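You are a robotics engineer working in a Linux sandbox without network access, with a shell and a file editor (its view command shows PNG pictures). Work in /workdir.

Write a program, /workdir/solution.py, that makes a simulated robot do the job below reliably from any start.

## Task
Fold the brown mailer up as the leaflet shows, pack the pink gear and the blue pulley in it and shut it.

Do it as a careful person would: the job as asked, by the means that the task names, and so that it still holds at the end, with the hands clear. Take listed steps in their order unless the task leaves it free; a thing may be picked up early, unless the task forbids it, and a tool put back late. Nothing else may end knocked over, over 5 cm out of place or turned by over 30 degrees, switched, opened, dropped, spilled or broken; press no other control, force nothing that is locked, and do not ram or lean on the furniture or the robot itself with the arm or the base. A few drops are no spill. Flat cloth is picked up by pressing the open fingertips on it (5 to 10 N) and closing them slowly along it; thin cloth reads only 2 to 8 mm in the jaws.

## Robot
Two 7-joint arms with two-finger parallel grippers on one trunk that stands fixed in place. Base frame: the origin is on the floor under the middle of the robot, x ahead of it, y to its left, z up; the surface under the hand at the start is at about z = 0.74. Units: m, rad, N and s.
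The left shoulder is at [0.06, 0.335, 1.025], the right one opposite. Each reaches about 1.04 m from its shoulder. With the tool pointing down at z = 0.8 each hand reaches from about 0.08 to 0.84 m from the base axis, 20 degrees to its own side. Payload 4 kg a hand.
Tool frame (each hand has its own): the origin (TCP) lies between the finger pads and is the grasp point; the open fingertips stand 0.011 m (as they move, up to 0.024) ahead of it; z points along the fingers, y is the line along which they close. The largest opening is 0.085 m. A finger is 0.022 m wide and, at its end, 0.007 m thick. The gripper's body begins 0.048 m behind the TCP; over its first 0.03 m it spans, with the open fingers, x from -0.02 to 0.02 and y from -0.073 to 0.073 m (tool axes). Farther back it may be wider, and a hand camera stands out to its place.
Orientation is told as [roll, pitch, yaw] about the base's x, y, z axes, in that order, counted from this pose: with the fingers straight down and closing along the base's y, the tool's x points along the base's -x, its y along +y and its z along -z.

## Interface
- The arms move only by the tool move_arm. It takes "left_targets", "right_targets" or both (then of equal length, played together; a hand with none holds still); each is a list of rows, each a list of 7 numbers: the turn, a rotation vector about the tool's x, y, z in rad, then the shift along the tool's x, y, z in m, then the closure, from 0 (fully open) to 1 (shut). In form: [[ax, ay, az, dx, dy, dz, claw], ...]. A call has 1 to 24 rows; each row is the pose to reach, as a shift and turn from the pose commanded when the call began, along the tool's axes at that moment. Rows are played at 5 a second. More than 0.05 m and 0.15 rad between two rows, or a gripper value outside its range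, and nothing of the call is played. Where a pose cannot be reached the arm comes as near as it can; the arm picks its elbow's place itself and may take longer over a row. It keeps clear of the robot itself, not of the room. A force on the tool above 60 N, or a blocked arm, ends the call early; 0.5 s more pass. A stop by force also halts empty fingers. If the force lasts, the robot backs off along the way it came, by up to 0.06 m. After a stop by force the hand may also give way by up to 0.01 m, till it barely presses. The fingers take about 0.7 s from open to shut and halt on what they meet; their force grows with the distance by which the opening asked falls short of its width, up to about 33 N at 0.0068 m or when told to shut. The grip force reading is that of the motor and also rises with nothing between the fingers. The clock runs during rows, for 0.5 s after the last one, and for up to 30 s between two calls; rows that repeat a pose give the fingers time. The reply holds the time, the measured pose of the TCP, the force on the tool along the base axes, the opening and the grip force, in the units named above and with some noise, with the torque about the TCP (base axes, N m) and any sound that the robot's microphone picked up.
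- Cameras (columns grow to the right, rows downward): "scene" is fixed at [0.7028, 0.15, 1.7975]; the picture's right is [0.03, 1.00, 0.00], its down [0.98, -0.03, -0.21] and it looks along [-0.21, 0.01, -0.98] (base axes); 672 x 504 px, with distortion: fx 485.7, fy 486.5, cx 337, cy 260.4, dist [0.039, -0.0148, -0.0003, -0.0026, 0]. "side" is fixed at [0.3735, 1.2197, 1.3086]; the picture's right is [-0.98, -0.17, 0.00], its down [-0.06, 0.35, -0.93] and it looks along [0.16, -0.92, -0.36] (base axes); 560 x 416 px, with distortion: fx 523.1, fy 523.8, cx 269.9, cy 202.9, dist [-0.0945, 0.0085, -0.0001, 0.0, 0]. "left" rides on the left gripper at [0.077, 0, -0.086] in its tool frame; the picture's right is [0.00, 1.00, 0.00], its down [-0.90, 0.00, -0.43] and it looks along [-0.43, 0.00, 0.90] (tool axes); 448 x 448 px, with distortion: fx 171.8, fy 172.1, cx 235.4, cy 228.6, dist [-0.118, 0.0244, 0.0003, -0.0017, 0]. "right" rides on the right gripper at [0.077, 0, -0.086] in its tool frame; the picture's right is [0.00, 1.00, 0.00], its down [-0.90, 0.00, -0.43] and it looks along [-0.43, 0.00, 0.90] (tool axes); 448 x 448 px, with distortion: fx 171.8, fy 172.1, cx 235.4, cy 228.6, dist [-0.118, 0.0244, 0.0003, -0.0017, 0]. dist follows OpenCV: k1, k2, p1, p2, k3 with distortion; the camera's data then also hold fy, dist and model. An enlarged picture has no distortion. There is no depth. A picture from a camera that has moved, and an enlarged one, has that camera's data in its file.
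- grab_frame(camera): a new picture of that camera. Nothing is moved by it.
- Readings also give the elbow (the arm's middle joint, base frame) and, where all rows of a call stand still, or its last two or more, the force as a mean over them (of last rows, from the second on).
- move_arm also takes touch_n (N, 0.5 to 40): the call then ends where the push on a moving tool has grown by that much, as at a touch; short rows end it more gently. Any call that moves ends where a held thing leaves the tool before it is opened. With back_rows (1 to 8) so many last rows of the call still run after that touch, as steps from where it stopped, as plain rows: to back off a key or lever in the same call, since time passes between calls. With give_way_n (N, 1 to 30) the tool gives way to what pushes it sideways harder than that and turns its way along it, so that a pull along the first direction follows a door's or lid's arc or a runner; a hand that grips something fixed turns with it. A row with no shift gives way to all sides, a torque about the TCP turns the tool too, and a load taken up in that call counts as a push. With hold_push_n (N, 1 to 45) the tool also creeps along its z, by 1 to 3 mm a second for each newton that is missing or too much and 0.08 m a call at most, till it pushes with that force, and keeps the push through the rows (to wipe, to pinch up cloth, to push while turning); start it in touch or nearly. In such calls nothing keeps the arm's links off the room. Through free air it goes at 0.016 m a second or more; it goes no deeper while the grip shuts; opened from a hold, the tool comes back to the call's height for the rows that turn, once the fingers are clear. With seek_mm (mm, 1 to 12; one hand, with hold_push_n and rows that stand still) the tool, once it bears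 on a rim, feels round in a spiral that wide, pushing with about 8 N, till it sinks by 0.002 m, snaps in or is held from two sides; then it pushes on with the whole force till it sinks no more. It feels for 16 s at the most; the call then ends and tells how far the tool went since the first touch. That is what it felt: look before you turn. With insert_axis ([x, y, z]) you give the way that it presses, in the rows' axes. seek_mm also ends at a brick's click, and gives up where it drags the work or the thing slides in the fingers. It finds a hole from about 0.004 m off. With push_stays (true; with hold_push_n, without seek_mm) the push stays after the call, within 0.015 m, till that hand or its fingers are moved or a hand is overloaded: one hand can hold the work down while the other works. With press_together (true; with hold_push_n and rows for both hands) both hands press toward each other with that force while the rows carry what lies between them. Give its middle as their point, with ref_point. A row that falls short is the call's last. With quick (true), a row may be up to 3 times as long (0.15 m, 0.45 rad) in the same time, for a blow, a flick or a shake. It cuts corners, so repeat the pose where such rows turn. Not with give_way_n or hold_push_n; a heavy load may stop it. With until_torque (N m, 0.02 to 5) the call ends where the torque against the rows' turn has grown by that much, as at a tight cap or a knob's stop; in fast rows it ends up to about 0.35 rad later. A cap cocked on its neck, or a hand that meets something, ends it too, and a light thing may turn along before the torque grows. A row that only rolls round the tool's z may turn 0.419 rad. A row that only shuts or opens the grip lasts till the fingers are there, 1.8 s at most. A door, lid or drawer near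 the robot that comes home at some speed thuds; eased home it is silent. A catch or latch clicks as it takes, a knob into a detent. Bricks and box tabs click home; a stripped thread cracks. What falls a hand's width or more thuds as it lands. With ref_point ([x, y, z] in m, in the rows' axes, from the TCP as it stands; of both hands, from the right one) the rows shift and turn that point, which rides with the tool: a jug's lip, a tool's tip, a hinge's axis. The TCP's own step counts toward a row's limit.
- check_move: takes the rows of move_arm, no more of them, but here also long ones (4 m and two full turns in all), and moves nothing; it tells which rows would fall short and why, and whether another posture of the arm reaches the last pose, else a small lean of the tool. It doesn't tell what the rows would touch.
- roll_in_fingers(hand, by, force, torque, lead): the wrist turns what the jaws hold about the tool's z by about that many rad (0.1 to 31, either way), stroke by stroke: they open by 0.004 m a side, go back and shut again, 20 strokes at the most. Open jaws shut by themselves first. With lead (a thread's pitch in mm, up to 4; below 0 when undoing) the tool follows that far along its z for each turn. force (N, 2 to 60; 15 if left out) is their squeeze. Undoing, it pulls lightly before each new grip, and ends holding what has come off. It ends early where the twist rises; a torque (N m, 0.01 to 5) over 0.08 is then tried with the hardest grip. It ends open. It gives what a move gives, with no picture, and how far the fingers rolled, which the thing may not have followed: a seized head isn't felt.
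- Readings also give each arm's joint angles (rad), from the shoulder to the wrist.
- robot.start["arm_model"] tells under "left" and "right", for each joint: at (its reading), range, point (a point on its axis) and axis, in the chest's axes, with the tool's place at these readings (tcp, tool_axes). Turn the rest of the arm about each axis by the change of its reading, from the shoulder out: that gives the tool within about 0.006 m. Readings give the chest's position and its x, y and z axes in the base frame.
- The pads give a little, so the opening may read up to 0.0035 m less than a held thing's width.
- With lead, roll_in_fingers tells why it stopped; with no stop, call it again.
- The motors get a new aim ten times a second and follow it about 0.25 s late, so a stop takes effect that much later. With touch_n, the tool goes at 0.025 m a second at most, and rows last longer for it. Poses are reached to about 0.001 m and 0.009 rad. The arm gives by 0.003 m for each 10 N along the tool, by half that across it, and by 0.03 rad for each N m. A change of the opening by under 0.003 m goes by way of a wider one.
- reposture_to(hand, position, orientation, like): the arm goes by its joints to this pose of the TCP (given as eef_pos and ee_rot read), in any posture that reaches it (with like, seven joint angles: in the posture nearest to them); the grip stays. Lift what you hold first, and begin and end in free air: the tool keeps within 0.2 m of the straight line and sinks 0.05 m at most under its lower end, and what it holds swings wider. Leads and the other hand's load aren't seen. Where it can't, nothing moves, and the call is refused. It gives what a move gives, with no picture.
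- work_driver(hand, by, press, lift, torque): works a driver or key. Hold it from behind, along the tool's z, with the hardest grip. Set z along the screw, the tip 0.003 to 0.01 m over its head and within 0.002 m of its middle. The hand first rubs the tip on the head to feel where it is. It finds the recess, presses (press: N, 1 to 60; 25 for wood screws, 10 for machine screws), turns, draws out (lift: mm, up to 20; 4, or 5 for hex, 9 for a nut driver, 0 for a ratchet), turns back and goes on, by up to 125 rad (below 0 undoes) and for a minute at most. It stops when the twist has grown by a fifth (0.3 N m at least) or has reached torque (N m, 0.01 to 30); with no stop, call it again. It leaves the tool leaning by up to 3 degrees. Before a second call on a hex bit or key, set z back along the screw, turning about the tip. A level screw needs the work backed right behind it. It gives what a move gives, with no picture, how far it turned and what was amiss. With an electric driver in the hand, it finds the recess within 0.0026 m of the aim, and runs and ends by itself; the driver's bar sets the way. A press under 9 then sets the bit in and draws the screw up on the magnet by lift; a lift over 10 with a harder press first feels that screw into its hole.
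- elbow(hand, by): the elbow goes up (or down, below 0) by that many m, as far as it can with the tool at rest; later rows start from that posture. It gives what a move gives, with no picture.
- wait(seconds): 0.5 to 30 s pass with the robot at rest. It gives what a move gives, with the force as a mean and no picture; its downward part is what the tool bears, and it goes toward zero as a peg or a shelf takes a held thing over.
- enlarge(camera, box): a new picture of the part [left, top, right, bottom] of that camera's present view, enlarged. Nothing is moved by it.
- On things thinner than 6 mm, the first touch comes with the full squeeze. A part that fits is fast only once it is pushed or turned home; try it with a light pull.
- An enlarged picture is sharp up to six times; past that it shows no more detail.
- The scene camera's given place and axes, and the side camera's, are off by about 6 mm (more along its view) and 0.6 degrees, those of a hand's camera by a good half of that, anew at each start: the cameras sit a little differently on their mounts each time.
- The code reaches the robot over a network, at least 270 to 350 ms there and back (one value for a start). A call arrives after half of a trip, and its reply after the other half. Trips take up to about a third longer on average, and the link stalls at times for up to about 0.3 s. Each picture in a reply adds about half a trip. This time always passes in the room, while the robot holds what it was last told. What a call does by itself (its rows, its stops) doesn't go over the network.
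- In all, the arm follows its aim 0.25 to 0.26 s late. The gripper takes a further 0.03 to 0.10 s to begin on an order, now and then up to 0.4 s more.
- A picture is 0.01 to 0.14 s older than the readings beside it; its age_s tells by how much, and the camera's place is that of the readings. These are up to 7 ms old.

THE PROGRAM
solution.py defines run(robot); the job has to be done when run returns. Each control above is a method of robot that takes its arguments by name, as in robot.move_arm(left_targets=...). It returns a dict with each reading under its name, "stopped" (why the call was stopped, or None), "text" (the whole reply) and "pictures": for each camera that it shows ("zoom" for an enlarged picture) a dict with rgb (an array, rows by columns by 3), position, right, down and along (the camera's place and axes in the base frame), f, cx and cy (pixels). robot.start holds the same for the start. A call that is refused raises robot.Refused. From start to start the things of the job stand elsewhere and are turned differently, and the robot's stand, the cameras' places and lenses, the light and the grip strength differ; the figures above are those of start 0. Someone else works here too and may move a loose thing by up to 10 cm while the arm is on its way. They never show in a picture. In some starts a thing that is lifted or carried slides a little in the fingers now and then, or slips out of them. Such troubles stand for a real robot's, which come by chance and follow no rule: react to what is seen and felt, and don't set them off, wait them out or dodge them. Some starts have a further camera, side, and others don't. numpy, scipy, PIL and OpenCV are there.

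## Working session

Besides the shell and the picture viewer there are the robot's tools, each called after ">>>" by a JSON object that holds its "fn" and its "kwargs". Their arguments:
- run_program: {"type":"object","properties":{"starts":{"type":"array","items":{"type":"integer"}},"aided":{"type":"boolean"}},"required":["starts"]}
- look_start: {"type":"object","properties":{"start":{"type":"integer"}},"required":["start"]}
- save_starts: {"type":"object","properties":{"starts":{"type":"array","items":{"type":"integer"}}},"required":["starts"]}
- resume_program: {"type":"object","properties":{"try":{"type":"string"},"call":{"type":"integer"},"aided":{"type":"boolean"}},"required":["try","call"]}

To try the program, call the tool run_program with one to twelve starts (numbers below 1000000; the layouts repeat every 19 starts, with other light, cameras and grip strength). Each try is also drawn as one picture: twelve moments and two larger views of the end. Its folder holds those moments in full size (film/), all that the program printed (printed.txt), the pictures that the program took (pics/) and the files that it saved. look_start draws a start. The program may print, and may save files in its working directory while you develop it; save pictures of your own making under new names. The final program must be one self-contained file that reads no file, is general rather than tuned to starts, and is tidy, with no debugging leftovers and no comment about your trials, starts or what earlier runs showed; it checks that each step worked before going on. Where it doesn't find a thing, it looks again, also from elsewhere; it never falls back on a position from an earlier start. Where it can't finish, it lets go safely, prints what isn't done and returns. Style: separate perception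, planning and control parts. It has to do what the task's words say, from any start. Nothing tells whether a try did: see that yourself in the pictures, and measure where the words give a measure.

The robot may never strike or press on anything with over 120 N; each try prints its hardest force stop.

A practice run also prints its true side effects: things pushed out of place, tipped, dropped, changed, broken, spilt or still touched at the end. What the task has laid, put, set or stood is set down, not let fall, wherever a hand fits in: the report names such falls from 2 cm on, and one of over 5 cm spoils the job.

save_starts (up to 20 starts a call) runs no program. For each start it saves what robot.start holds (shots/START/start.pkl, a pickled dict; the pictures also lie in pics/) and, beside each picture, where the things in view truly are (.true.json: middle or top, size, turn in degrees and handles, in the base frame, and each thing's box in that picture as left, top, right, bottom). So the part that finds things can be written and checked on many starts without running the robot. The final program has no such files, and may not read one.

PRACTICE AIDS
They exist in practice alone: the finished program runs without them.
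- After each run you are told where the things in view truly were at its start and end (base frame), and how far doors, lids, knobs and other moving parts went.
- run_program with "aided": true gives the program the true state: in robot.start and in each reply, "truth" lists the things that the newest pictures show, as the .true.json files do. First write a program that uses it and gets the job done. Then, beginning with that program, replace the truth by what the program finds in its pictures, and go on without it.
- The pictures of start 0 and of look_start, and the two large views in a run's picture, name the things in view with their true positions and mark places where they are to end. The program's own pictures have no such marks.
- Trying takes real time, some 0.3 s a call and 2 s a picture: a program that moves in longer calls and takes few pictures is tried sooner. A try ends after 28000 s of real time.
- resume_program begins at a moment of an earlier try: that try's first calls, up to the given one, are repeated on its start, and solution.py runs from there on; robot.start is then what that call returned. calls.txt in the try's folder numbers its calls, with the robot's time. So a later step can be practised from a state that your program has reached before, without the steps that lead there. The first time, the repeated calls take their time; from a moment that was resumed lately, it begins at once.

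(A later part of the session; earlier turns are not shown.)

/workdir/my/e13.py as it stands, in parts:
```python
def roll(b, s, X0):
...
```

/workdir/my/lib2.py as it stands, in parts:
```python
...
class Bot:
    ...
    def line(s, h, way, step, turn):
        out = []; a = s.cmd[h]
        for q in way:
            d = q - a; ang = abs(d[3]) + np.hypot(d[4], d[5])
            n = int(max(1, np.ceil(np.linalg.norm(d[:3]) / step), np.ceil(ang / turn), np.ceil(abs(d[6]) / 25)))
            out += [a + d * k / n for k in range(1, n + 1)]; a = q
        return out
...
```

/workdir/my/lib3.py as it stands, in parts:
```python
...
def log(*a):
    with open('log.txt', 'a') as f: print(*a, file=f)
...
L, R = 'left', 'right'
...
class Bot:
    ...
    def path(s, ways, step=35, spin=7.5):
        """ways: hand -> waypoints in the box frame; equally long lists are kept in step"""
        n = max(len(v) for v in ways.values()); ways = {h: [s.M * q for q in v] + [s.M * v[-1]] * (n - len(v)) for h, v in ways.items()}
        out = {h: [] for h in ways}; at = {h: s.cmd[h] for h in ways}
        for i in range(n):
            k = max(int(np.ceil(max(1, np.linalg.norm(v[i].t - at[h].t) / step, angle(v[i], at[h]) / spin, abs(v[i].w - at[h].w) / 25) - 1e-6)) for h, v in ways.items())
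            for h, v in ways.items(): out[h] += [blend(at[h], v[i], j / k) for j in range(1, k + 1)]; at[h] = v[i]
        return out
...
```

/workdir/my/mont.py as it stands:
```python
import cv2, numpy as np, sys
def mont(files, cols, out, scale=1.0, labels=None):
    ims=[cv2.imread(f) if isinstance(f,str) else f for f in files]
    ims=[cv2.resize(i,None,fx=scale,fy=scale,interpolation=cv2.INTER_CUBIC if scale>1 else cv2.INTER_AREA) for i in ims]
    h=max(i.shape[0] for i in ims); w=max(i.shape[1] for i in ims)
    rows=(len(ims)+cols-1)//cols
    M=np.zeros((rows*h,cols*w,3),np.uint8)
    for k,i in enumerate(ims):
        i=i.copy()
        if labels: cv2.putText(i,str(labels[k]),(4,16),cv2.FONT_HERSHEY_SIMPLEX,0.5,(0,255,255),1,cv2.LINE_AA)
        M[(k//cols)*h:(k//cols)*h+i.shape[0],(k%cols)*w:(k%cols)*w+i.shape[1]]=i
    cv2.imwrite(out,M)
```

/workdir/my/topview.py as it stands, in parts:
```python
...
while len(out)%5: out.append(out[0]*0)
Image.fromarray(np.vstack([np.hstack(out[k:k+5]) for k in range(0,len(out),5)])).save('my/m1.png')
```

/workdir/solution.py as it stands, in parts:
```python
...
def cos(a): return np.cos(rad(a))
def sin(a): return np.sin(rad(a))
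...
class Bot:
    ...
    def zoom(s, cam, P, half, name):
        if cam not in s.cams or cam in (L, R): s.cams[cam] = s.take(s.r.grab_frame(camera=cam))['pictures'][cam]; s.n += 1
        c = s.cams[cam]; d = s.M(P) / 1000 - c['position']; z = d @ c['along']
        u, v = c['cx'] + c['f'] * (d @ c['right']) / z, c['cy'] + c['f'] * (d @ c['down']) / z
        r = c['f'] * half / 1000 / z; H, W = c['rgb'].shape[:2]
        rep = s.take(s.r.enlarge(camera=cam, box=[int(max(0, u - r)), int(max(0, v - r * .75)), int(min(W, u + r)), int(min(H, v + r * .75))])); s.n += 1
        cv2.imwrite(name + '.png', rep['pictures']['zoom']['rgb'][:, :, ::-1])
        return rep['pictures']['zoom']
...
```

```bash
cd /workdir; python3 - <<'E'
import json,glob,cv2,numpy as np
for f in sorted(glob.glob('runs/002_start1/pics/*zoom.json')):
    j=json.load(open(f)); im=cv2.imread(f[:-4]+'png'); print(f[-13:],im.shape,{k:(np.round(v,3).tolist() if not isinstance(v,str) else v) for k,v in j.items() if k in('f','cx','cy','fx')})
print(j.keys())
E
cat > my/outl.py <<'E'
import json,glob,cv2,numpy as np,sys
def rect(f,c,yaw,box,s,z=.743):
    j=json.load(open(f)); im=cv2.imread(f[:-4]+'png')
    X,Y=np.meshgrid(np.arange(box[0],box[1],1/s),np.arange(box[3],box[2],-1/s)); a=np.radians(yaw)
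    P=np.stack([c[0]+(X*np.cos(a)-Y*np.sin(a))/1000,c[1]+(X*np.sin(a)+Y*np.cos(a))/1000,0*X+z],-1)-np.array(j['position'])
    d=P@np.array(j['along']); u=j['cx']+j['f']*(P@np.array(j['right']))/d; v=j['cy']+j['f']*(P@np.array(j['down']))/d
    return cv2.remap(im,u.astype('f4'),v.astype('f4'),cv2.INTER_CUBIC)
E
cat runs/002_start1/solution.py | head -30
```

```text
001_zoom.json (506, 672, 3) {'f': 1265.0, 'cx': 250.3, 'cy': 669.3}
002_zoom.json (506, 672, 3) {'f': 2507.4, 'cx': 421.7, 'cy': 1272.3}
003_zoom.json (506, 672, 3) {'f': 2505.3, 'cx': -63.5, 'cy': 1221.3}
004_zoom.json (506, 672, 3) {'f': 2492.9, 'cx': 447.2, 'cy': 1015.3}
005_zoom.json (506, 672, 3) {'f': 2490.8, 'cx': -10.7, 'cy': 888.9}
006_zoom.json (506, 672, 3) {'f': 1238.2, 'cx': 378.1, 'cy': 215.8}
007_zoom.json (506, 672, 3) {'f': 2746.4, 'cx': 767.1, 'cy': 2.5}
008_zoom.json (506, 672, 3) {'f': 2733.3, 'cx': 95.1, 'cy': 3.7}
009_zoom.json (506, 672, 3) {'f': 2189.0, 'cx': 389.3, 'cy': 388.7}
dict_keys(['position', 'right', 'down', 'along', 'f', 'cx', 'cy', 'age_s'])
import cv2, pickle
def run(robot):
    def z(cam, box, name):
        r = robot.enlarge(camera=cam, box=box)
        p = r['pictures']['zoom']
        print(name, {k:(v if k!='rgb' else v.shape) for k,v in p.items()})
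        cv2.imwrite(name+'.png', p['rgb'][:,:,::-1])
    z('scene',[240,0,500,195],'leaf_all')
    z('scene',[255,10,385,110],'leaf_a')
    z('scene',[350,20,480,120],'leaf_b')
    z('scene',[250,60,380,160],'leaf_c')
    z('scene',[340,85,470,185],'leaf_d')
    z('scene',[195,175,445,375],'blank')
    z('scene',[200,260,320,350],'blank_l')
    z('scene',[320,260,440,350],'blank_r')
    z('scene',[250,175,400,285],'blank_t')
    for t in robot.start['truth'] if 'truth' in robot.start else []: print(t)
```

```bash
cd /workdir; python3 - <<'E'
import sys; sys.path.insert(0,'my')
from outl import *
s=2.8; box=(-235,235,-130,285)
im=rect('runs/002_start1/pics/006_zoom.json',(.442,-.028),-79,box,s)
for x in range(-200,201,50): cv2.line(im,(int((x-box[0])*s),0),(int((x-box[0])*s),12),(0,255,255),1); cv2.putText(im,str(x),(int((x-box[0])*s)-12,26),0,.45,(0,255,255),1)
for y in range(-100,281,50): cv2.line(im,(0,int((box[3]-y)*s)),(12,int((box[3]-y)*s)),(0,255,255),1); cv2.putText(im,str(y),(14,int((box[3]-y)*s)+4),0,.45,(0,255,255),1)
cv2.imwrite('my/m1.png',im)
E
```

```text
(no output)
```

View /workdir/my/m1.png

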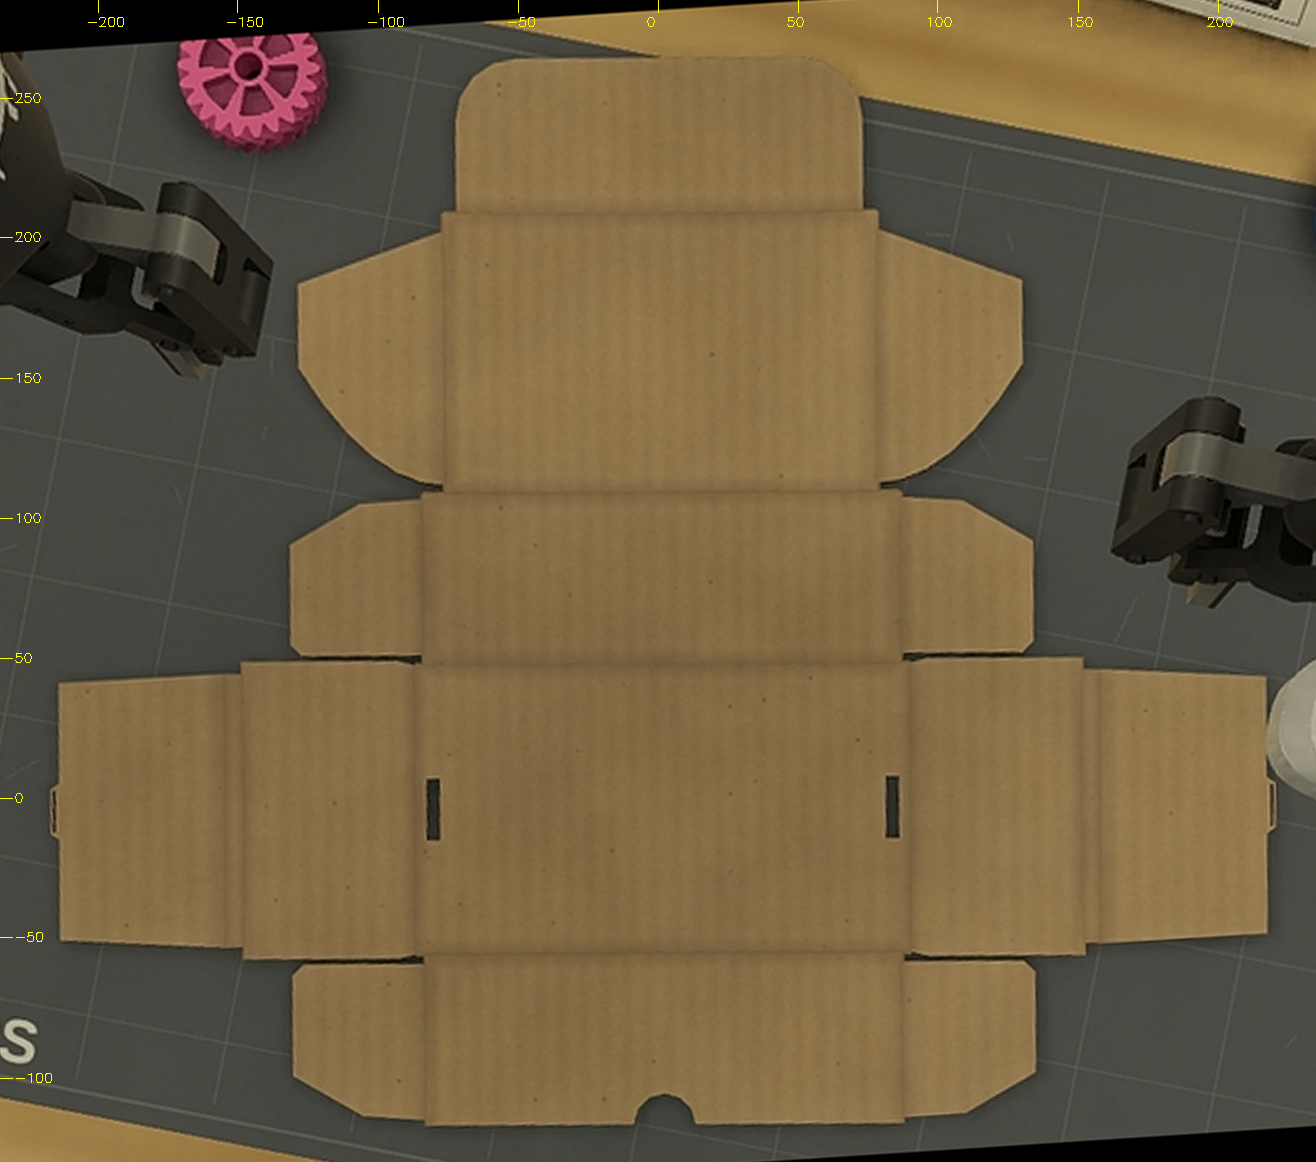

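```bash
cd /workdir; cat > my/col.py <<'E'
import json,glob,pickle,numpy as np,cv2
def truth(i):
    T={}
    for f in glob.glob(f'shots/{i}/pics/*.true.json'):
        for x in json.load(open(f))['things']: T[x['name']]=x
    return T
def proj(c,P):
    d=P-c['position']; z=d@c['along']; x=d@c['right']/z; y=d@c['down']/z; k=c.get('dist',np.zeros(5)); r=x*x+y*y; g=1+k[0]*r+k[1]*r*r
    return np.stack([c['cx']+c['f']*x*g,c['cy']+c['f']*y*g],-1)
if __name__=='__main__':
  for i in range(19):
    S=pickle.load(open(f'shots/{i}/start.pkl','rb')); T=truth(i); m=T['brown mailer']; a=np.radians(m['yaw']); R=np.array([[np.cos(a),-np.sin(a),0],[np.sin(a),np.cos(a),0],[0,0,1]])
    W=lambda p: np.array(p)@R.T/1000+m['centre']
    card=W([(x,y,0) for x in(-50,0,50) for y in(-80,0,80,160)]); mat=W([(s*x,y,0) for s in(1,-1) for x,y in((160,80),(160,-80),(170,110),(150,130),(180,-75),(110,225),(150,-100))])
    out=f'{i:2d}'
    for n in('scene','left','right'):
        c=S['pictures'][n]; im=cv2.blur(c['rgb'].astype('f4'),(3,3))
        def col(P):
            uv=np.round(proj(c,P)).astype(int); ok=(uv>=0).all(1)&(uv[:,0]<im.shape[1])&(uv[:,1]<im.shape[0]); 
            if not ok.any(): return '     -      '
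            v=np.median(im[uv[ok,1],uv[ok,0]],0); return f'{v[1]:3.0f} {np.log(v[0]/v[2]):5.2f} {np.log(v[1]/np.sqrt(v[0]*v[2])):5.2f}'
        out+=' | '+col(card)+' ; '+col(mat)
    print(out)
E
python3 my/col.py; python3 - <<'E'
import sys; sys.path.insert(0,'/workdir/my')
from col import *
out=[]
for i in range(19):
    c=pickle.load(open(f'/workdir/shots/{i}/start.pkl','rb'))['pictures']['scene']
    xs=np.linspace(1.05,0.2,213); ys=np.linspace(0.55,-0.55,275); X,Y=np.meshgrid(xs,ys,indexing='ij'); uv=proj(c,np.stack([X,Y,0*X+.74],-1)).astype('f4')
    im=cv2.remap(np.ascontiguousarray(c['rgb'][:,:,::-1]),uv[...,0],uv[...,1],cv2.INTER_LINEAR); cv2.putText(im,str(i),(4,16),0,0.6,(0,255,255),2); out.append(im)
out.append(out[0]*0); cv2.imwrite('/workdir/my/m1.png',np.vstack([np.hstack(out[k:k+5]) for k in range(0,20,5)]))
E
```

```text
 0 | 128  0.66  0.12 ;  78  0.08  0.04 | 254  0.40  0.20 ; 164  0.12  0.03 | 158  0.59  0.11 ;  98  0.04  0.03
 1 | 109  0.67  0.12 ;  72  0.09  0.06 | 146  0.75  0.13 ;  99  0.19  0.05 | 136  0.57  0.14 ;  90  0.01  0.07
 2 | 162  0.63  0.10 ; 111  0.08  0.02 | 138  0.48  0.13 ;  95 -0.07  0.05 | 160  0.61  0.10 ; 107  0.06  0.02
 3 | 139  0.64  0.12 ;  89  0.07  0.03 | 147  0.68  0.11 ;  95  0.13  0.03 | 143  0.84  0.10 ;  92  0.30  0.02
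 4 | 121  0.69  0.11 ;  78  0.13  0.04 | 154  0.67  0.11 ; 100  0.12  0.03 | 148  0.73  0.12 ;  95  0.18  0.04
 5 | 116  0.59  0.11 ;  79  0.00  0.04 | 134  0.57  0.13 ;  89  0.01  0.05 | 124  0.60  0.13 ;  84  0.03  0.05
 6 | 124  0.65  0.13 ;  81  0.10  0.07 | 148  0.67  0.13 ;  96  0.13  0.05 | 159  0.67  0.12 ; 101  0.12  0.05
 7 | 133  0.66  0.14 ; 107  0.63  0.08 | 155  0.64  0.13 ;  99  0.10  0.07 | 172  0.58  0.13 ; 111  0.06  0.08
 8 | 115  0.71  0.12 ;  76  0.11  0.06 | 116  0.67  0.14 ;  77  0.09  0.07 | 132  0.66  0.14 ;  88  0.09  0.06
 9 | 105  0.64  0.10 ;  72  0.05  0.04 | 132  0.50  0.13 ;  91 -0.07  0.05 | 116  0.60  0.11 ;  80  0.02  0.03
10 | 155  0.51  0.10 ; 102 -0.03  0.02 | 255  0.25  0.13 ; 176  0.03  0.01 | 205  0.45  0.08 ; 143 -0.06  0.02
11 | 133  0.73  0.13 ;  88  0.17  0.05 | 141  0.71  0.13 ;  93  0.15  0.05 | 141  0.62  0.14 ;  93  0.06  0.06
12 | 107  0.66  0.13 ;  69  0.09  0.06 | 143  0.73  0.13 ;  93  0.17  0.05 | 137  0.67  0.14 ;  94  0.10  0.05
13 | 127  0.59  0.13 ;  88  0.02  0.06 | 149  0.68  0.11 ; 103  0.13  0.03 | 189  0.53  0.13 ; 132  0.02  0.06
14 | 122  0.71  0.11 ;  80  0.15  0.04 | 125  0.70  0.13 ;  82  0.13  0.05 | 136  0.67  0.13 ;  90  0.10  0.06
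15 | 131  0.60  0.13 ;  86  0.04  0.07 | 141  0.73  0.12 ;  90  0.20  0.04 | 153  0.61  0.13 ; 103  0.10  0.07
16 | 164  0.60  0.14 ; 108  0.06  0.06 | 157  0.66  0.13 ; 106  0.12  0.05 | 174  0.66  0.12 ; 116  0.13  0.05
17 | 119  0.69  0.12 ;  77  0.10  0.04 | 152  0.65  0.12 ; 102  0.10  0.05 | 145  0.75  0.12 ;  99  0.28  0.04
18 | 161  0.67  0.12 ; 109  0.14  0.06 | 150  0.77  0.11 ; 103  0.26  0.04 | 162  0.62  0.12 ; 113  0.13  0.07
```

View /workdir/my/m1.png

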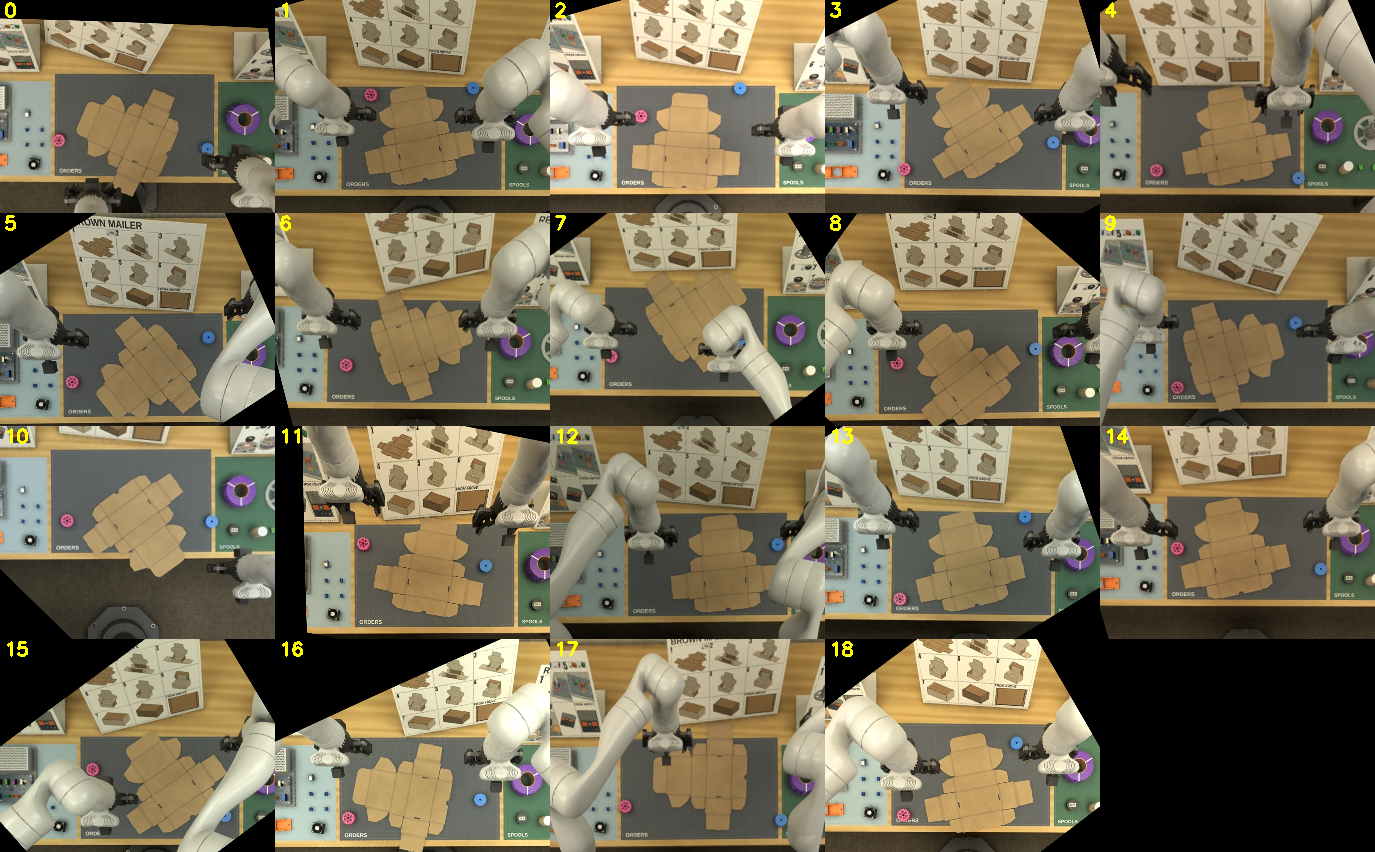

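```bash
mkdir -p /workdir/my/src; cd /workdir/my/src; cat > a_geometry.py <<'E'
"""Fold a roll-end mailer from its blank, pack a gear and a pulley in it and shut it.

Lengths are in mm, angles in degrees and forces in N. The mailer's frame has its origin under the
middle of the floor, X to the right, Y toward the lid and Z up. A side is -1 (left) or +1 (right).

The parts are: geometry, perception, planning (hand poses), control (the arms) and the job itself.
"""
import re

import cv2
import numpy as np
from scipy.optimize import least_squares
from scipy.spatial.transform import Rotation

# ======================================================================================
# Geometry
# ======================================================================================

EX, EY, EZ = np.eye(3)
LEFT, RIGHT = -1, 1
SIDES = (LEFT, RIGHT)
NAME = {LEFT: 'left', RIGHT: 'right'}


def vec(*values):
    return np.array(values, float)


def unit(v):
    return np.asarray(v, float) / np.linalg.norm(v)


def cos(a):
    return np.cos(np.radians(a))


def sin(a):
    return np.sin(np.radians(a))


def wrap(a):
    return (a + 180) % 360 - 180


class Frame:
    """A rigid motion. As a hand's pose, t is the point between the fingertips and w the opening."""

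    def __init__(self, R=np.eye(3), t=(0, 0, 0), w=None):
        self.R, self.t, self.w = np.array(R, float), np.array(t, float), w

    def __mul__(self, other):
        return Frame(self.R @ other.R, self.R @ other.t + self.t, other.w)

    def __call__(self, points):
        return np.asarray(points, float) @ self.R.T + self.t

    def inv(self):
        return Frame(self.R.T, -self.R.T @ self.t)

    def moved(self, step):
        return Frame(self.R, self.t + step, self.w)

    def backed(self, distance):
        return self.moved(-self.R[:, 2] * distance)

    def opened(self, w):
        return Frame(self.R, self.t, w)

    @property
    def yaw(self):
        return np.degrees(np.arctan2(self.R[1, 0], self.R[0, 0]))


def turn(axis, angle, about=(0, 0, 0)):
    R = Rotation.from_rotvec(unit(axis) * np.radians(angle)).as_matrix()
    return Frame(R, np.asarray(about, float) - R @ np.asarray(about, float))


def lying(x, y, z, yaw):
    return turn(EZ, yaw).moved(vec(x, y, z))


def blend(a, b, share):
    spin = Rotation.from_matrix(b.R @ a.R.T).as_rotvec()
    R = Rotation.from_rotvec(spin * share).as_matrix() @ a.R
    return Frame(R, a.t + (b.t - a.t) * share, a.w + (b.w - a.w) * share)


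def angle_between(a, b):
    return np.degrees(Rotation.from_matrix(b.R @ a.R.T).magnitude())


CARD = 3.0
FLOOR_Y, WALL_Y, LID_Y = 51.5, 112.5, 212.1              # creases across the blank
EAR_X, WING_X = 85.0, 77.3                               # creases of the flaps
OUTER_X, TOP_X, INNER_X = 88.2, 149.4, 156.1             # creases of a rolled side
WALL = WALL_Y - FLOOR_Y
BLANK_MIDDLE, BLANK_RADIUS = vec(0, 40, 0), 235          # the circle around the flat blank
MAT_SIZE = vec(410, 640)
PART_HEIGHT, PART_WIDTH = 17.0, 48.0


def make_panels():
    """name -> (parent, crease axis, point on the crease, outline on the flat blank)"""
    def whole(half):
        return half + [(-x, y) for x, y in reversed(half)]

    def across(parent, y, half):
        return parent, EX * np.sign(y), (0, y, CARD / 2), whole(half)

    def along(parent, x, outline):
        return parent, -EY * np.sign(x), (x, 0, CARD / 2), [(np.sign(x) * u, v) for u, v in outline]

    panels = {
        'floor': (None, None, None, whole([(88.2, -51.5), (88.2, 51.5)])),
        'front': across('floor', -FLOOR_Y, [(85, -51.5), (85, -112.6), (10.8, -112.6), (5.5, -103.3)]),
        'back': across('floor', FLOOR_Y, [(85, 51.5), (85, 112.8)]),
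        'lid': across('back', WALL_Y, [(77.7, 112.5), (77.7, 213)]),
        'tuck': across('lid', LID_Y, [(72.5, 212.1), (72.5, 247), (70, 257), (62, 265), (52, 267.7)]),
    }
    ear = [(85, 54.5), (128.3, 55.3), (132.2, 59), (132.2, 94.6), (107.8, 108.9), (85, 110.3)]
    wing = [(77.3, 115.5), (85, 116.5), (95, 120), (112, 135), (129, 158), (129, 188), (77.3, 205.7)]
    for s in SIDES:
        panels['front ear', s] = along('front', s * EAR_X, [(x, -y) for x, y in ear])
        panels['back ear', s] = along('back', s * EAR_X, ear)
        panels['wing', s] = along('lid', s * WING_X, wing)
        panels['outer', s] = along('floor', s * OUTER_X, [(88.2, -53), (150, -53), (150, 53), (88.2, 53)])
        panels['top', s] = along(('outer', s), s * TOP_X,
                                 [(149.4, -48.5), (156.1, -48.2), (156.1, 48.2), (149.4, 48.5)])
        panels['inner', s] = along(('top', s), s * INNER_X,
                                   [(156.1, -48.2), (215.5, -45.7), (215.5, 45.7), (156.1, 48.2)])
    return panels


PANELS = make_panels()


def crease(name, angle):
    """The motion of a panel that is folded by this angle while its parent lies flat."""
    return turn(PANELS[name][1], angle, PANELS[name][2])


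def panel_frames(folds):
    """Where each panel is in the mailer's frame; creases that `folds` doesn't name are flat."""
    frames = {'floor': Frame()}
    for name, (parent, *_) in PANELS.items():
        if parent is not None:
            frames[name] = frames[parent] * crease(name, folds[name]) if folds.get(name) else frames[parent]
    return frames


E
cat > b_perception.py <<'E'
# ======================================================================================
# Perception
# ======================================================================================

CELL = 4.0                                               # of the maps of the table
MAP_X, MAP_Y = np.arange(0, 1200, CELL), np.arange(-640, 640, CELL)
MOUNT_ERROR = {'scene': vec(6, 6, 9, .6, .6, .6), 'left': vec(3.5, 3.5, 4, .35, .35, .35),
               'right': vec(3.5, 3.5, 4, .35, .35, .35)}


def robot_spheres(hand, elbow, side):
    """Spheres (x, y, z, radius) that cover an arm, given its hand's pose and its elbow."""
    w = hand.w
    local = [(0, 0, -88, 32), (0, 0, -125, 44), (0, 0, -175, 52), (0, 0, -230, 52), (0, 0, -285, 55),
             (92, 0, -122, 28)]
    for k in SIDES:
        local += [(0, k * (w / 2 + 4), -8, 14), (0, k * (w / 2 + 7), -28, 15), (0, k * (w / 2 + 19), -50, 20),
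                  (0, k * (w / 4 + 10), -62, 21), (0, k * (w * .3 + 32), -76, 22), (0, k * 45, -105, 26),
                  (65, k * 22, -182, 38)]
    local = np.array(local)
    spheres = [np.column_stack([hand(local[:, :3]), local[:, 3]])]
    for a, b in ((hand((0, 0, -333)), elbow), (elbow, vec(60, -335 * side, 1025))):
        spheres.append(np.column_stack([np.linspace(a, b, 9), np.full(9, 60)]))
    return np.vstack(spheres)


class View:
    """One picture with its camera and with the parts of the robot that may hide things in it."""

    def __init__(self, camera, picture, spheres, error):
        self.camera, self.picture, self.error = camera, picture, error
        axes = np.column_stack([picture[key] for key in ('right', 'down', 'along')])
        self.mount = Frame(axes, np.asarray(picture['position']) * 1000)
        self.spheres = spheres[np.linalg.norm(spheres[:, :3] - self.mount.t, axis=1) > spheres[:, 3] + 5]
        self.rgb = cv2.GaussianBlur(picture['rgb'].astype(np.float32), (0, 0), 0.7)
        red, green, blue = np.moveaxis(np.log(self.rgb + 4), 2, 0)
        self.warmth, self.greenness = red - blue, green - (red + blue) / 2

    def pose(self, error=None):
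        error = self.error if error is None else error
        return self.mount * Frame(Rotation.from_rotvec(np.radians(error[3:])).as_matrix(), error[:3])

    def project(self, points, error=None):
        p = self.pose(error).inv()(points)
        depth = np.maximum(p[..., 2], 1)
        x, y = np.clip(p[..., 0] / depth, -3, 3), np.clip(p[..., 1] / depth, -3, 3)
        k1, k2, p1, p2, k3 = self.picture.get('dist', np.zeros(5))
        r2 = x * x + y * y
        gain = 1 + r2 * (k1 + r2 * (k2 + r2 * k3))
        x, y = x * gain + 2 * p1 * x * y + p2 * (r2 + 2 * x * x), y * gain + 2 * p2 * x * y + p1 * (r2 + 2 * y * y)
        c = self.picture
        return np.stack([c['cx'] + c['f'] * x, c['cy'] + c.get('fy', c['f']) * y], -1)

    def shows(self, points):
        """Which points are within the picture and not behind the robot."""
        uv = self.project(points)
        seen = (uv > 2).all(-1) & (uv < np.array(self.rgb.shape[1::-1]) - 3).all(-1)
        eye = self.pose().t
        rays = (points - eye).astype(np.float32)
        length = np.linalg.norm(rays, axis=-1)
        for *centre, radius in self.spheres:
            offset = centre - eye
            reach = rays @ offset.astype(np.float32) / length
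            seen &= (offset @ offset - reach ** 2 > radius ** 2) | (reach < 0) | (reach > length + radius)
        return seen

    def sample(self, image, uv):
        uv = uv.astype(np.float32)
        return cv2.remap(image, uv[..., 0], uv[..., 1], cv2.INTER_LINEAR, borderMode=cv2.BORDER_REPLICATE)

    def balance(self, middle):
        """Take the colour cast out, so that the grey mat around this point has no colour."""
        x, y = np.meshgrid(np.linspace(-220, 220, 45), np.linspace(-310, 310, 63))
        points = middle + np.stack([x, y, 0 * x], -1)
        uv = self.project(points)
        warmth, greenness = self.sample(self.warmth, uv), self.sample(self.greenness, uv)
        grey = self.shows(points) & (abs(warmth - .09) < .27) & (abs(greenness - .04) < .06)
        cast = (np.median(warmth[grey]), np.median(greenness[grey])) if grey.sum() > 30 else (.09, .04)
        self.warmth, self.greenness = self.warmth - np.float32(cast[0]), self.greenness - np.float32(cast[1])
        self.part = {'pink gear': (self.greenness < -.22) & (self.warmth > .15),
                     'blue pulley': (self.warmth < -.55) & (self.greenness > -.2)}
        glare = np.clip((self.rgb[..., 0] - 240) / 12, 0, 1)
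        self.card = np.clip(self.warmth / (.5 - .28 * glare), 0, 1).astype(np.float32)
        self.card[self.part['pink gear']] = 0
        return self

    def table_map(self, image, z):
        """An image laid out on the plane at this height, and where that plane is in sight."""
        x, y = np.meshgrid(MAP_X, MAP_Y, indexing='ij')
        points = np.stack([x, y, np.full_like(x, z)], -1)
        return self.sample(image.astype(np.float32), self.project(points)), self.shows(points)

    def card_map(self, z):
        """+1 where the table is seen to be brown, -1 where it is seen not to be, 0 where it is hidden."""
        card, seen = self.table_map(self.card, z)
        return ((2 * card - 1) * seen).astype(np.float32)


def make_rim():
    """name -> (points on the panel's outline, on its two faces; their directions along the outline)"""
    rim = {}
    for name, (*_, outline) in PANELS.items():
        corners = np.column_stack([outline, np.zeros(len(outline))])
        points, directions = [], []
        for a, b in zip(corners, np.roll(corners, -1, 0)):
            count = int(np.linalg.norm(b - a) / 7)
            points += [a + (b - a) * (i + 1) / (count + 1) for i in range(count)]
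            directions += [unit(b - a)] * count
        rim[name] = np.stack([points, points + CARD * EZ]), np.array(directions)
    return rim


RIM = make_rim()


def rim_points(folds):
    frames = panel_frames(folds)
    return np.concatenate([frames[name](points) for name, (points, _) in RIM.items()], 1)


def draw_mailer(folds, to_pixels, shape):
    """The mailer's silhouette; `to_pixels` takes points from its frame into the image."""
    mask = np.zeros(shape, np.uint8)
    for name, frame in panel_frames(folds).items():
        outline = np.array(PANELS[name][3])
        for z in (0, CARD / 2, CARD):
            corners = frame(np.column_stack([outline, np.full(len(outline), z)]))
            points = np.linspace(corners, np.roll(corners, -1, 0), 4, endpoint=False, axis=1).reshape(-1, 3)
            cv2.fillPoly(mask, [np.round(to_pixels(points) * 16).astype(np.int32)], 1, shift=4)
    return mask


def match_outline(view, pose, folds, reach):
    """Pair the points of the expected silhouette with the edge of the card, up to `reach` mm away.

    Gives the points' indices (face, number), their normals in the picture, the edges and how many
    points were in sight.
    """
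    frames = panel_frames(folds)
    points = pose(rim_points(folds))
    directions = np.concatenate([d @ (pose.R @ frames[name].R).T for name, (_, d) in RIM.items()])
    uv = view.project(points)
    tangent = view.project(points[0] + directions) - uv[0]
    normal = tangent[:, ::-1] * (1, -1) / (np.linalg.norm(tangent, axis=1, keepdims=True) + 1e-9)
    mask = draw_mailer(folds, lambda p: view.project(pose(p)), view.card.shape).astype(np.float32)

    def covered(centres, steps):
        return view.sample(mask, centres[:, None] + normal[:, None] * np.array(steps)[:, None]).mean(1)

    middle = uv.mean(0)
    normal[covered(middle, (3, 5)) > covered(middle, (-3, -5))] *= -1
    face = (((uv[1] - uv[0]) * normal).sum(1) > 0).astype(int)
    number = np.arange(len(face))
    uv, points = uv[face, number], points[face, number]
    on_rim = (covered(uv, (2, 4, 6)) < .15) & (covered(uv, (-2, -4)) > .9) & view.shows(points)
    face, number, uv, normal, points = (a[on_rim] for a in (face, number, uv, normal, points))
    if not len(uv):
        return (face, number), normal, uv, 0

    span = np.maximum(reach * view.picture['f'] / np.linalg.norm(points - view.mount.t, axis=1), 2.5)
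    steps = np.arange(-np.ceil(span.max()) - 4, np.ceil(span.max()) + 4.1, .5)
    profile = view.sample(view.card, uv[:, None] + normal[:, None] * steps[:, None])
    inside = (profile[:, :-14] + profile[:, 2:-12] + profile[:, 4:-10]) / 3
    outside = (profile[:, 10:-4] + profile[:, 12:-2] + profile[:, 14:]) / 3
    place = steps[7:-7]
    fall = inside - outside + .5 * (profile[:, 6:-8] - profile[:, 8:-6])
    fall = np.where(abs(place) <= span[:, None], fall - .25 * abs(place) / span[:, None], -1)
    row, best = np.arange(len(uv)), fall.argmax(1)
    high, low = inside[row, best], outside[row, best]
    window = profile[row[:, None], best[:, None] + np.arange(3, 12)]
    share = np.clip((window - low[:, None]) / np.maximum(high - low, .1)[:, None], 0, 1)
    edge = uv + normal * (place[best] + (share.sum(1) - 4.5) * .5)[:, None]
    found = (high - low > .4) & (low < .4)
    return (face[found], number[found]), normal[found], edge[found], len(uv)


def fit_mailer(views, pose, folds, loose=(), calibrate=False, reaches=(18, 10, 5, 4)):
    """Fit the mailer's outline to the views, starting from this pose and these folds.

    The angles of the `loose` creases are fitted too; with `calibrate`, so are the table's height
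    and the errors of the cameras' mounts. Gives the pose, the folds, the share of the outline in
    sight that agrees with the pictures, and those errors.
    """
    loose = list(loose)
    cameras = sorted({view.camera for view in views}) if calibrate else []
    spread = np.concatenate([(100, 100, 3 if calibrate else 1e-3, 30, .7), [6] * len(loose),
                             *[MOUNT_ERROR[camera] for camera in cameras]])

    def unpack(x):
        x = x * spread
        angles = {**folds, **{name: folds.get(name, 0) + d for name, d in zip(loose, x[5:])}}
        errors = dict(zip(cameras, x[5 + len(loose):].reshape(-1, 6)))
        return lying(*(pose.t + x[:3]), pose.yaw + x[3]), angles, errors, x[4]

    def misses(x, pairs):
        at, angles, errors, blur = unpack(x)
        points = at(rim_points(angles))
        return np.concatenate([((view.project(points[index], errors.get(view.camera)) - edge) * normal).sum(1) + blur
                               for view, (index, normal, edge, _) in zip(views, pairs)])

    x, agreement = np.zeros(len(spread)), 0
    for reach in reaches:
        at, angles, errors, _ = unpack(x)
        for view in views:
            view.error = errors.get(view.camera, view.error)
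        pairs = [match_outline(view, at, angles, reach) for view in views]
        if sum(len(pair[2]) for pair in pairs) < 15:
            return pose, folds, 0, {}
        for _ in range(2):
            weight = 1 / np.hypot(1, misses(x, pairs) / (reach / 4)) / 1.5
            x = least_squares(lambda x: np.concatenate([misses(x, pairs) * weight, x]), x, max_nfev=4).x
        agreement = (abs(misses(x, pairs)) < 2).sum() / sum(pair[3] for pair in pairs)
    at, angles, errors, _ = unpack(x)
    return at, angles, agreement, errors


def outline_template(mask, inner, outer):
    """Weights that sum to +1 over a mask, or over a band inside it, and to -1 over a band around it."""
    def grown(cells):
        kernel = cv2.getStructuringElement(cv2.MORPH_ELLIPSE, (2 * abs(cells) + 1,) * 2)
        return (cv2.dilate if cells > 0 else cv2.erode)(mask, kernel).astype(np.float32)

    within, around = mask - grown(-inner), grown(outer) - mask
    return within / max(within.sum(), 1) - around / max(around.sum(), 1)


def slide(table, template):
    """The template's response with its middle at each cell of the map."""
    rows, columns = np.array(template.shape) // 2
    table = cv2.copyMakeBorder(table, rows, rows, columns, columns, cv2.BORDER_CONSTANT)
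    return cv2.matchTemplate(table, template, cv2.TM_CCORR)


def peak(score, near, radius):
    x, y = np.meshgrid(MAP_X, MAP_Y, indexing='ij')
    score = np.where(np.hypot(x - near[0], y - near[1]) < radius, score, -9)
    i, j = np.unravel_index(score.argmax(), score.shape)
    return score[i, j], MAP_X[i], MAP_Y[j]


def find_mat(views, near):
    """The middle of the mat: grey, with the wooden table all around it."""
    mask = np.pad(np.ones((MAT_SIZE / CELL).astype(int) | 1, np.uint8), 4)
    score = sum(slide(view.card_map(near[2]), -outline_template(mask, 6, 3)) for view in views)
    _, x, y = peak(score, near, 400)
    return vec(x, y, near[2])


def search_mailer(views, near, folds, radius, turns):
    """The likeliest pose of the mailer within this radius of `near` and turned by one of `turns`."""
    size = 151
    tables = [view.card_map(near.t[2]) for view in views]
    best = (-np.inf, near)
    for spin in turns:
        pose, score = lying(*near.t, near.yaw + spin), 0
        for view, table in zip(views, tables):
            def to_cells(points, eye=view.pose().t):
                rays = pose(points) - eye
                ground = eye + rays * ((near.t[2] - eye[2]) / np.minimum(rays[:, 2:], -30))
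                return (ground - near.t)[:, 1::-1] / CELL + size // 2
            score = score + slide(table, outline_template(draw_mailer(folds, to_cells, (size, size)), 10, 6))
        value, x, y = peak(score, near.t, radius)
        if value > best[0]:
            best = (value, lying(x, y, near.t[2], pose.yaw))
    return best[1]


def likeliest(views, pose, choices):
    """The index of the folds among `choices` whose silhouette suits the views best."""
    scores = np.zeros(len(choices))
    for view in views:
        rows, columns = view.card.shape
        u, v = np.meshgrid(np.arange(0, columns, 2), np.arange(0, rows, 2))
        c = view.picture
        matrix = np.array([[c['f'], 0, c['cx']], [0, c.get('fy', c['f']), c['cy']], [0, 0, 1]])
        flat = cv2.undistortPoints(np.stack([u, v], -1).reshape(-1, 1, 2).astype(float), matrix, c.get('dist'))
        rays = np.concatenate([flat.reshape(*u.shape, 2), np.ones((*u.shape, 1))], -1)
        far = np.linalg.norm(pose.t - view.mount.t)
        evidence = (2 * view.card[::2, ::2] - 1) * view.shows(view.pose()(rays * far)) * (far / c['f']) ** 2
        for i, folds in enumerate(choices):
            scores[i] += (draw_mailer(folds, lambda p: view.project(pose(p)) / 2, u.shape) * evidence).sum()
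    return int(scores.argmax())


def find_part(view, name, z, near, radius):
    """The middle of the gear or the pulley, standing at height z near this point, or None."""
    colour, seen = view.table_map(view.part[name], z + PART_HEIGHT / 2)
    blobs, _ = cv2.findContours(((colour > .5) & seen).astype(np.uint8), cv2.RETR_EXTERNAL, cv2.CHAIN_APPROX_NONE)
    found = []
    for blob in blobs:
        hull = cv2.convexHull(blob)
        moments = cv2.moments(hull)
        width = (2 * np.sqrt(moments['m00'] / np.pi) + 1) * CELL
        length = (2 * cv2.minEnclosingCircle(hull)[1] + 1) * CELL
        if .8 * PART_WIDTH < width < 1.45 * PART_WIDTH and length < 1.35 * width:
            at = vec(MAP_X[0] + moments['m01'] / moments['m00'] * CELL,
                     MAP_Y[0] + moments['m10'] / moments['m00'] * CELL, z)
            if np.linalg.norm((at - near)[:2]) < radius:
                found.append((abs(width - 1.1 * PART_WIDTH), at))
    return min(found, key=lambda pair: pair[0])[1] if found else None


E
cat > /workdir/my/t1.py <<'E'
import sys,time,pickle; sys.path.insert(0,'/workdir/my')
exec(open('/workdir/my/src/a_geometry.py').read()+open('/workdir/my/src/b_perception.py').read())
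from col import truth
np.set_printoptions(precision=1,suppress=True)
DOWN=np.diag([-1.,1,-1])
def spheres(S):
    out=[]
    for s in SIDES:
        n=NAME[s]; Q=Rotation.from_euler('xyz',S[n+'_ee_rot']).as_matrix()@DOWN
        out.append(robot_spheres(Frame(Q,np.array(S[n+'_eef_pos'])*1000+Q[:,2]*11,S[n+'_opening']*1000),np.array(S[n+'_elbow'])*1000,s))
    return np.vstack(out)
if __name__=='__main__':
  for i in range(19):
    S=pickle.load(open(f'/workdir/shots/{i}/start.pkl','rb')); T=truth(i); t0=time.time(); mid=vec(550,0,740)
    V=[View(c,S['pictures'][c],spheres(S),np.zeros(6)).balance(mid) for c in('scene','left','right')]
    mat=find_mat(V,mid); p=search_mailer(V,lying(*mat,0),{},350,range(0,360,5)); t1=time.time()
    q,_,ag,err=fit_mailer(V,p,{},calibrate=True); m=T['brown mailer']; c=np.array(m['centre'])*1000
    o=f"{i:2d} mat{mat[:2]} coarse{(p.t-c)[:2]} {wrap(p.yaw-m['yaw']):.0f} fine{q.t-c} {wrap(q.yaw-m['yaw']):.1f} ag{ag:.2f} t{t1-t0:.1f}/{time.time()-t1:.1f}"
    for n in('pink gear','blue pulley'):
        o+=' |'+' '.join('-' if (f:=find_part(v,n,740,mat,500)) is None else str(np.round(f[:2]-np.array(T[n]['centre'][:2])*1000).astype(int)) for v in V)
    print(o)
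E
cd /workdir; python3 my/t1.py
```

```text
 0 mat[548.  12.] coarse[-4.  0.] -2 fine[ 2.  -3.6 -3.2] 0.0 ag0.81 t3.5/0.5 |[ 3 -5] - [  3 -10] |[3 0] [ 1 -2] [ 1 -3]
 1 mat[496. -40.] coarse[-2.  0.] -1 fine[-1.8 -1.4 -1.5] 0.4 ag0.94 t4.8/0.7 |[-1 -1] [ 0 -1] [0 0] |- [-4 -3] [-2 -3]
 2 mat[500. -32.] coarse[2. 1.] -1 fine[ 2.8  0.6 -2.4] 0.1 ag0.83 t3.1/1.0 |[ 4 -2] [4 1] [3 2] |[3 1] [2 1] [1 1]
 3 mat[500. -84.] coarse[-4.  2.] -2 fine[-1.4  1.4 -1.8] 0.0 ag0.89 t2.6/0.6 |[1 2] [-1  3] - |[-3  4] [-1  9] [-2  2]
 4 mat[504.  64.] coarse[4. 0.] -1 fine[ 2.1 -0.6 -3.1] -0.1 ag0.96 t2.8/0.8 |[ 2 -1] [ 2 -1] [ 1 -1] |[2 0] [4 2] [ 2 -1]
 5 mat[448. -36.] coarse[ 2. -1.] 1 fine[-0.1 -2.4 -0.1] -0.4 ag0.93 t3.1/0.4 |[ 1 -1] [ 1 -1] - |[ 2 -3] [ 1 -7] [ 3 -2]
 6 mat[496.  16.] coarse[-7.  2.] 1 fine[-2.6 -0.4 -0.9] -0.5 ag0.89 t3.1/1.0 |[-1  1] [-1  2] - |- [-2 -5] [-1  0]
 7 mat[548.  16.] coarse[-5.  1.] 1 fine[-2.1 -0.8 -1.8] -0.0 ag0.68 t4.0/0.5 |- [-3  0] [-2  1] |- [-2 -2] [-1  0]
 8 mat[448.  16.] coarse[1. 1.] -1 fine[-4.2 -0.3  0.2] 0.1 ag0.91 t2.6/1.0 |- [-3  1] - |[-4  1] - [-3  1]
 9 mat[496. -40.] coarse[-5.  0.] -0 fine[-4.5 -1.9  2. ] 0.3 ag0.90 t3.6/0.7 |[-3 -1] [-6 -2] - |[-1 -1] [ 0 -2] [-1 -3]
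10 mat[748.  24.] coarse[-1.  6.] -1 fine[ 0.9  9.  -2.7] -0.1 ag0.07 t2.2/0.4 |- - - |[2 6] - [2 5]
11 mat[448. -88.] coarse[1. 1.] 0 fine[-1.   0.1 -1. ] 0.1 ag0.93 t4.2/1.1 |[0 1] [0 2] [0 2] |[1 0] [ 1 -3] [ 1 -1]
12 mat[496. -84.] coarse[0. 3.] -1 fine[-1.   0.3 -2.3] -0.6 ag0.96 t4.2/0.9 |- [2 1] - |[-1  0] [0 0] [ 0 -1]
13 mat[500. -36.] coarse[-1. -5.] 1 fine[-0.5 -2.8 -2.2] -0.0 ag0.94 t3.1/0.7 |[ 1 -2] [ 0 -2] - |[-1 -3] [-1 -4] [-2 -3]
14 mat[552. -36.] coarse[7. 1.] -2 fine[ 1.  -2.   0.9] 0.0 ag0.93 t3.9/0.7 |[2 0] [2 0] - |[ 2 -2] - [ 1 -4]
15 mat[452. -88.] coarse[ 1. -4.] 0 fine[ 2.5 -1.8 -3.9] -0.3 ag0.89 t4.3/0.9 |- [-1 -2] - |- [ 2 -2] [ 3 -2]
16 mat[452. -32.] coarse[3. 3.] 1 fine[ 0.9  1.2 -2.1] -0.3 ag0.92 t2.2/0.8 |[0 1] [0 2] - |[1 1] [0 2] [0 1]
17 mat[456. -40.] coarse[ 6. -5.] 2 fine[ 5.9 -2.7 -4.7] 0.0 ag0.86 t4.6/1.2 |[ 5 -5] [ 6 -5] - |- [ 5 -4] [ 6 -3]
18 mat[500. -32.] coarse[1. 3.] -1 fine[-2.2  0.8 -2.1] -0.1 ag0.83 t3.8/0.8 |[-1  1] [0 1] - |[1 2] [-1 -1] [-1  1]
```

```bash
cd /workdir; python3 - <<'E'
p='my/src/b_perception.py'; s=open(p).read()
s=s.replace('''        self.spheres = spheres[np.linalg.norm(spheres[:, :3] - self.mount.t, axis=1) > spheres[:, 3] + 5]
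''','''        self.clear = self.unhidden(spheres)
''')
a=s.index('    def shows(self'); b=s.index('    def sample(self')
s=s[:a]+'''    def unhidden(self, spheres):
        """1 at the pixels that none of the spheres covers, 0 at the others and at the border."""
        c = self.picture
        rows, columns = c['rgb'].shape[:2]
        pixels = np.stack(np.meshgrid(np.arange(1.5, columns, 4), np.arange(1.5, rows, 4)), -1)
        matrix = np.array([[c['f'], 0, c['cx']], [0, c.get('fy', c['f']), c['cy']], [0, 0, 1]])
        rays = np.insert(cv2.undistortPoints(pixels.reshape(-1, 1, 2), matrix, c.get('dist'))[:, 0], 2, 1, axis=1)
        centres = self.pose().inv()(spheres[:, :3])
        grazing = (centres ** 2).sum(1) - spheres[:, 3] ** 2
        reach = rays @ centres[grazing > 0].T / np.linalg.norm(rays, axis=1, keepdims=True)
        clear = (reach < np.sqrt(grazing[grazing > 0])).all(1).reshape(pixels.shape[:2])
        return np.pad(cv2.resize(clear.astype(np.float32), (columns, rows))[3:-3, 3:-3], 3)

    def shows(self, points):
        """Which points are within the picture and not behind the robot."""
        return self.sample(self.clear, self.project(points.reshape(-1, points.shape[-2], 3))).reshape(points.shape[:-1]) > .5

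'''+s[b:]
s=s.replace('''        return self.sample(self.clear, self.project(points.reshape(-1, points.shape[-2], 3))).reshape(points.shape[:-1]) > .5
''','''        return self.sample(self.clear, self.project(points[None]))[0] > .5
''')
s=s.replace('''        points = middle + np.stack([x, y, 0 * x], -1)
        uv = self.project(points)
''','''        uv = self.project(middle + np.stack([x, y, 0 * x], -1))
''').replace("grey = self.shows(points) & (abs","grey = (self.sample(self.clear, uv) > .5) & (abs")
s=s.replace('''        points = np.stack([x, y, np.full_like(x, z)], -1)
        return self.sample(image.astype(np.float32), self.project(points)), self.shows(points)
''','''        uv = self.project(np.stack([x, y, np.full_like(x, z)], -1))
        return self.sample(image.astype(np.float32), uv), self.sample(self.clear, uv) > .5
''')
a=s.index("        rows, columns = view.card.shape\n        u, v"); b=s.index("    return int(scores.argmax())")
s=s[:a]+'''        pixel = np.linalg.norm(pose.t - view.mount.t) / view.picture['f']
        evidence = (2 * view.card - 1) * view.clear * pixel ** 2
        for i, folds in enumerate(choices):
            scores[i] += (draw_mailer(folds, lambda p: view.project(pose(p)), evidence.shape) * evidence).sum()
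'''+s[b:]
open(p,'w').write(s)
E
cat > my/src/overlay.py <<'E'
def overlay(view, pose, folds, reach=4):
    im = np.ascontiguousarray(view.picture['rgb'][:, :, ::-1]).copy(); im[view.clear < .5] //= 2
    k = 2; im = cv2.resize(im, None, fx=k, fy=k, interpolation=cv2.INTER_CUBIC)
    m = draw_mailer(folds, lambda p: (view.project(pose(p)) + .25) * k, im.shape[:2])
    cv2.drawContours(im, cv2.findContours(m, cv2.RETR_LIST, cv2.CHAIN_APPROX_NONE)[0], -1, (255, 255, 0), 1)
    for e in match_outline(view, pose, folds, reach)[2]: cv2.circle(im, tuple(int(v) for v in (e + .25) * k), 2, (0, 0, 255), -1)
    ys, xs = np.nonzero(m)
    if len(xs): im = im[max(0, ys.min() - 60):ys.max() + 60, max(0, xs.min() - 60):xs.max() + 60]
    f = 520 / max(im.shape[:2]); return cv2.resize(im, None, fx=f, fy=f, interpolation=cv2.INTER_AREA)
E
cat > my/t2.py <<'E'
import sys; sys.path.insert(0,'/workdir/my')
from t1 import *
from mont import mont
exec(open('/workdir/my/src/overlay.py').read())
ims=[]
for i in map(int,sys.argv[1:]):
    S=pickle.load(open(f'/workdir/shots/{i}/start.pkl','rb')); mid=vec(550,0,740); t0=time.time()
    V=[View(c,S['pictures'][c],spheres(S),np.zeros(6)).balance(mid) for c in('scene','left','right')]
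    mat=find_mat(V,mid); p=search_mailer(V,lying(*mat,0),{},350,range(0,360,5)); q,_,ag,err=fit_mailer(V,p,{},calibrate=True); print(ag,err,time.time()-t0)
    ims+=[overlay(v,q,{}) for v in V]
mont(ims,3,'/workdir/my/m1.png',1)
E
python3 my/t2.py 10 7
```

```text
0.06570841889117043 {'left': array([ 0., -0., -0.,  0.,  0.,  0.]), 'right': array([ 0. ,  1. , -3. , -0.1,  0.1,  0. ]), 'scene': array([-0.1, -0.1,  0.8,  0. ,  0. ,  0.1])} 3.19537615776062
0.6776315789473685 {'left': array([ 0.3,  0.6,  0.1, -0.1, -0.2,  0. ]), 'right': array([-0.4, -0.4, -1.1,  0. ,  0. , -0. ]), 'scene': array([-0. , -0.7, -1.3,  0. , -0.1, -0.2])} 4.03063702583313
```

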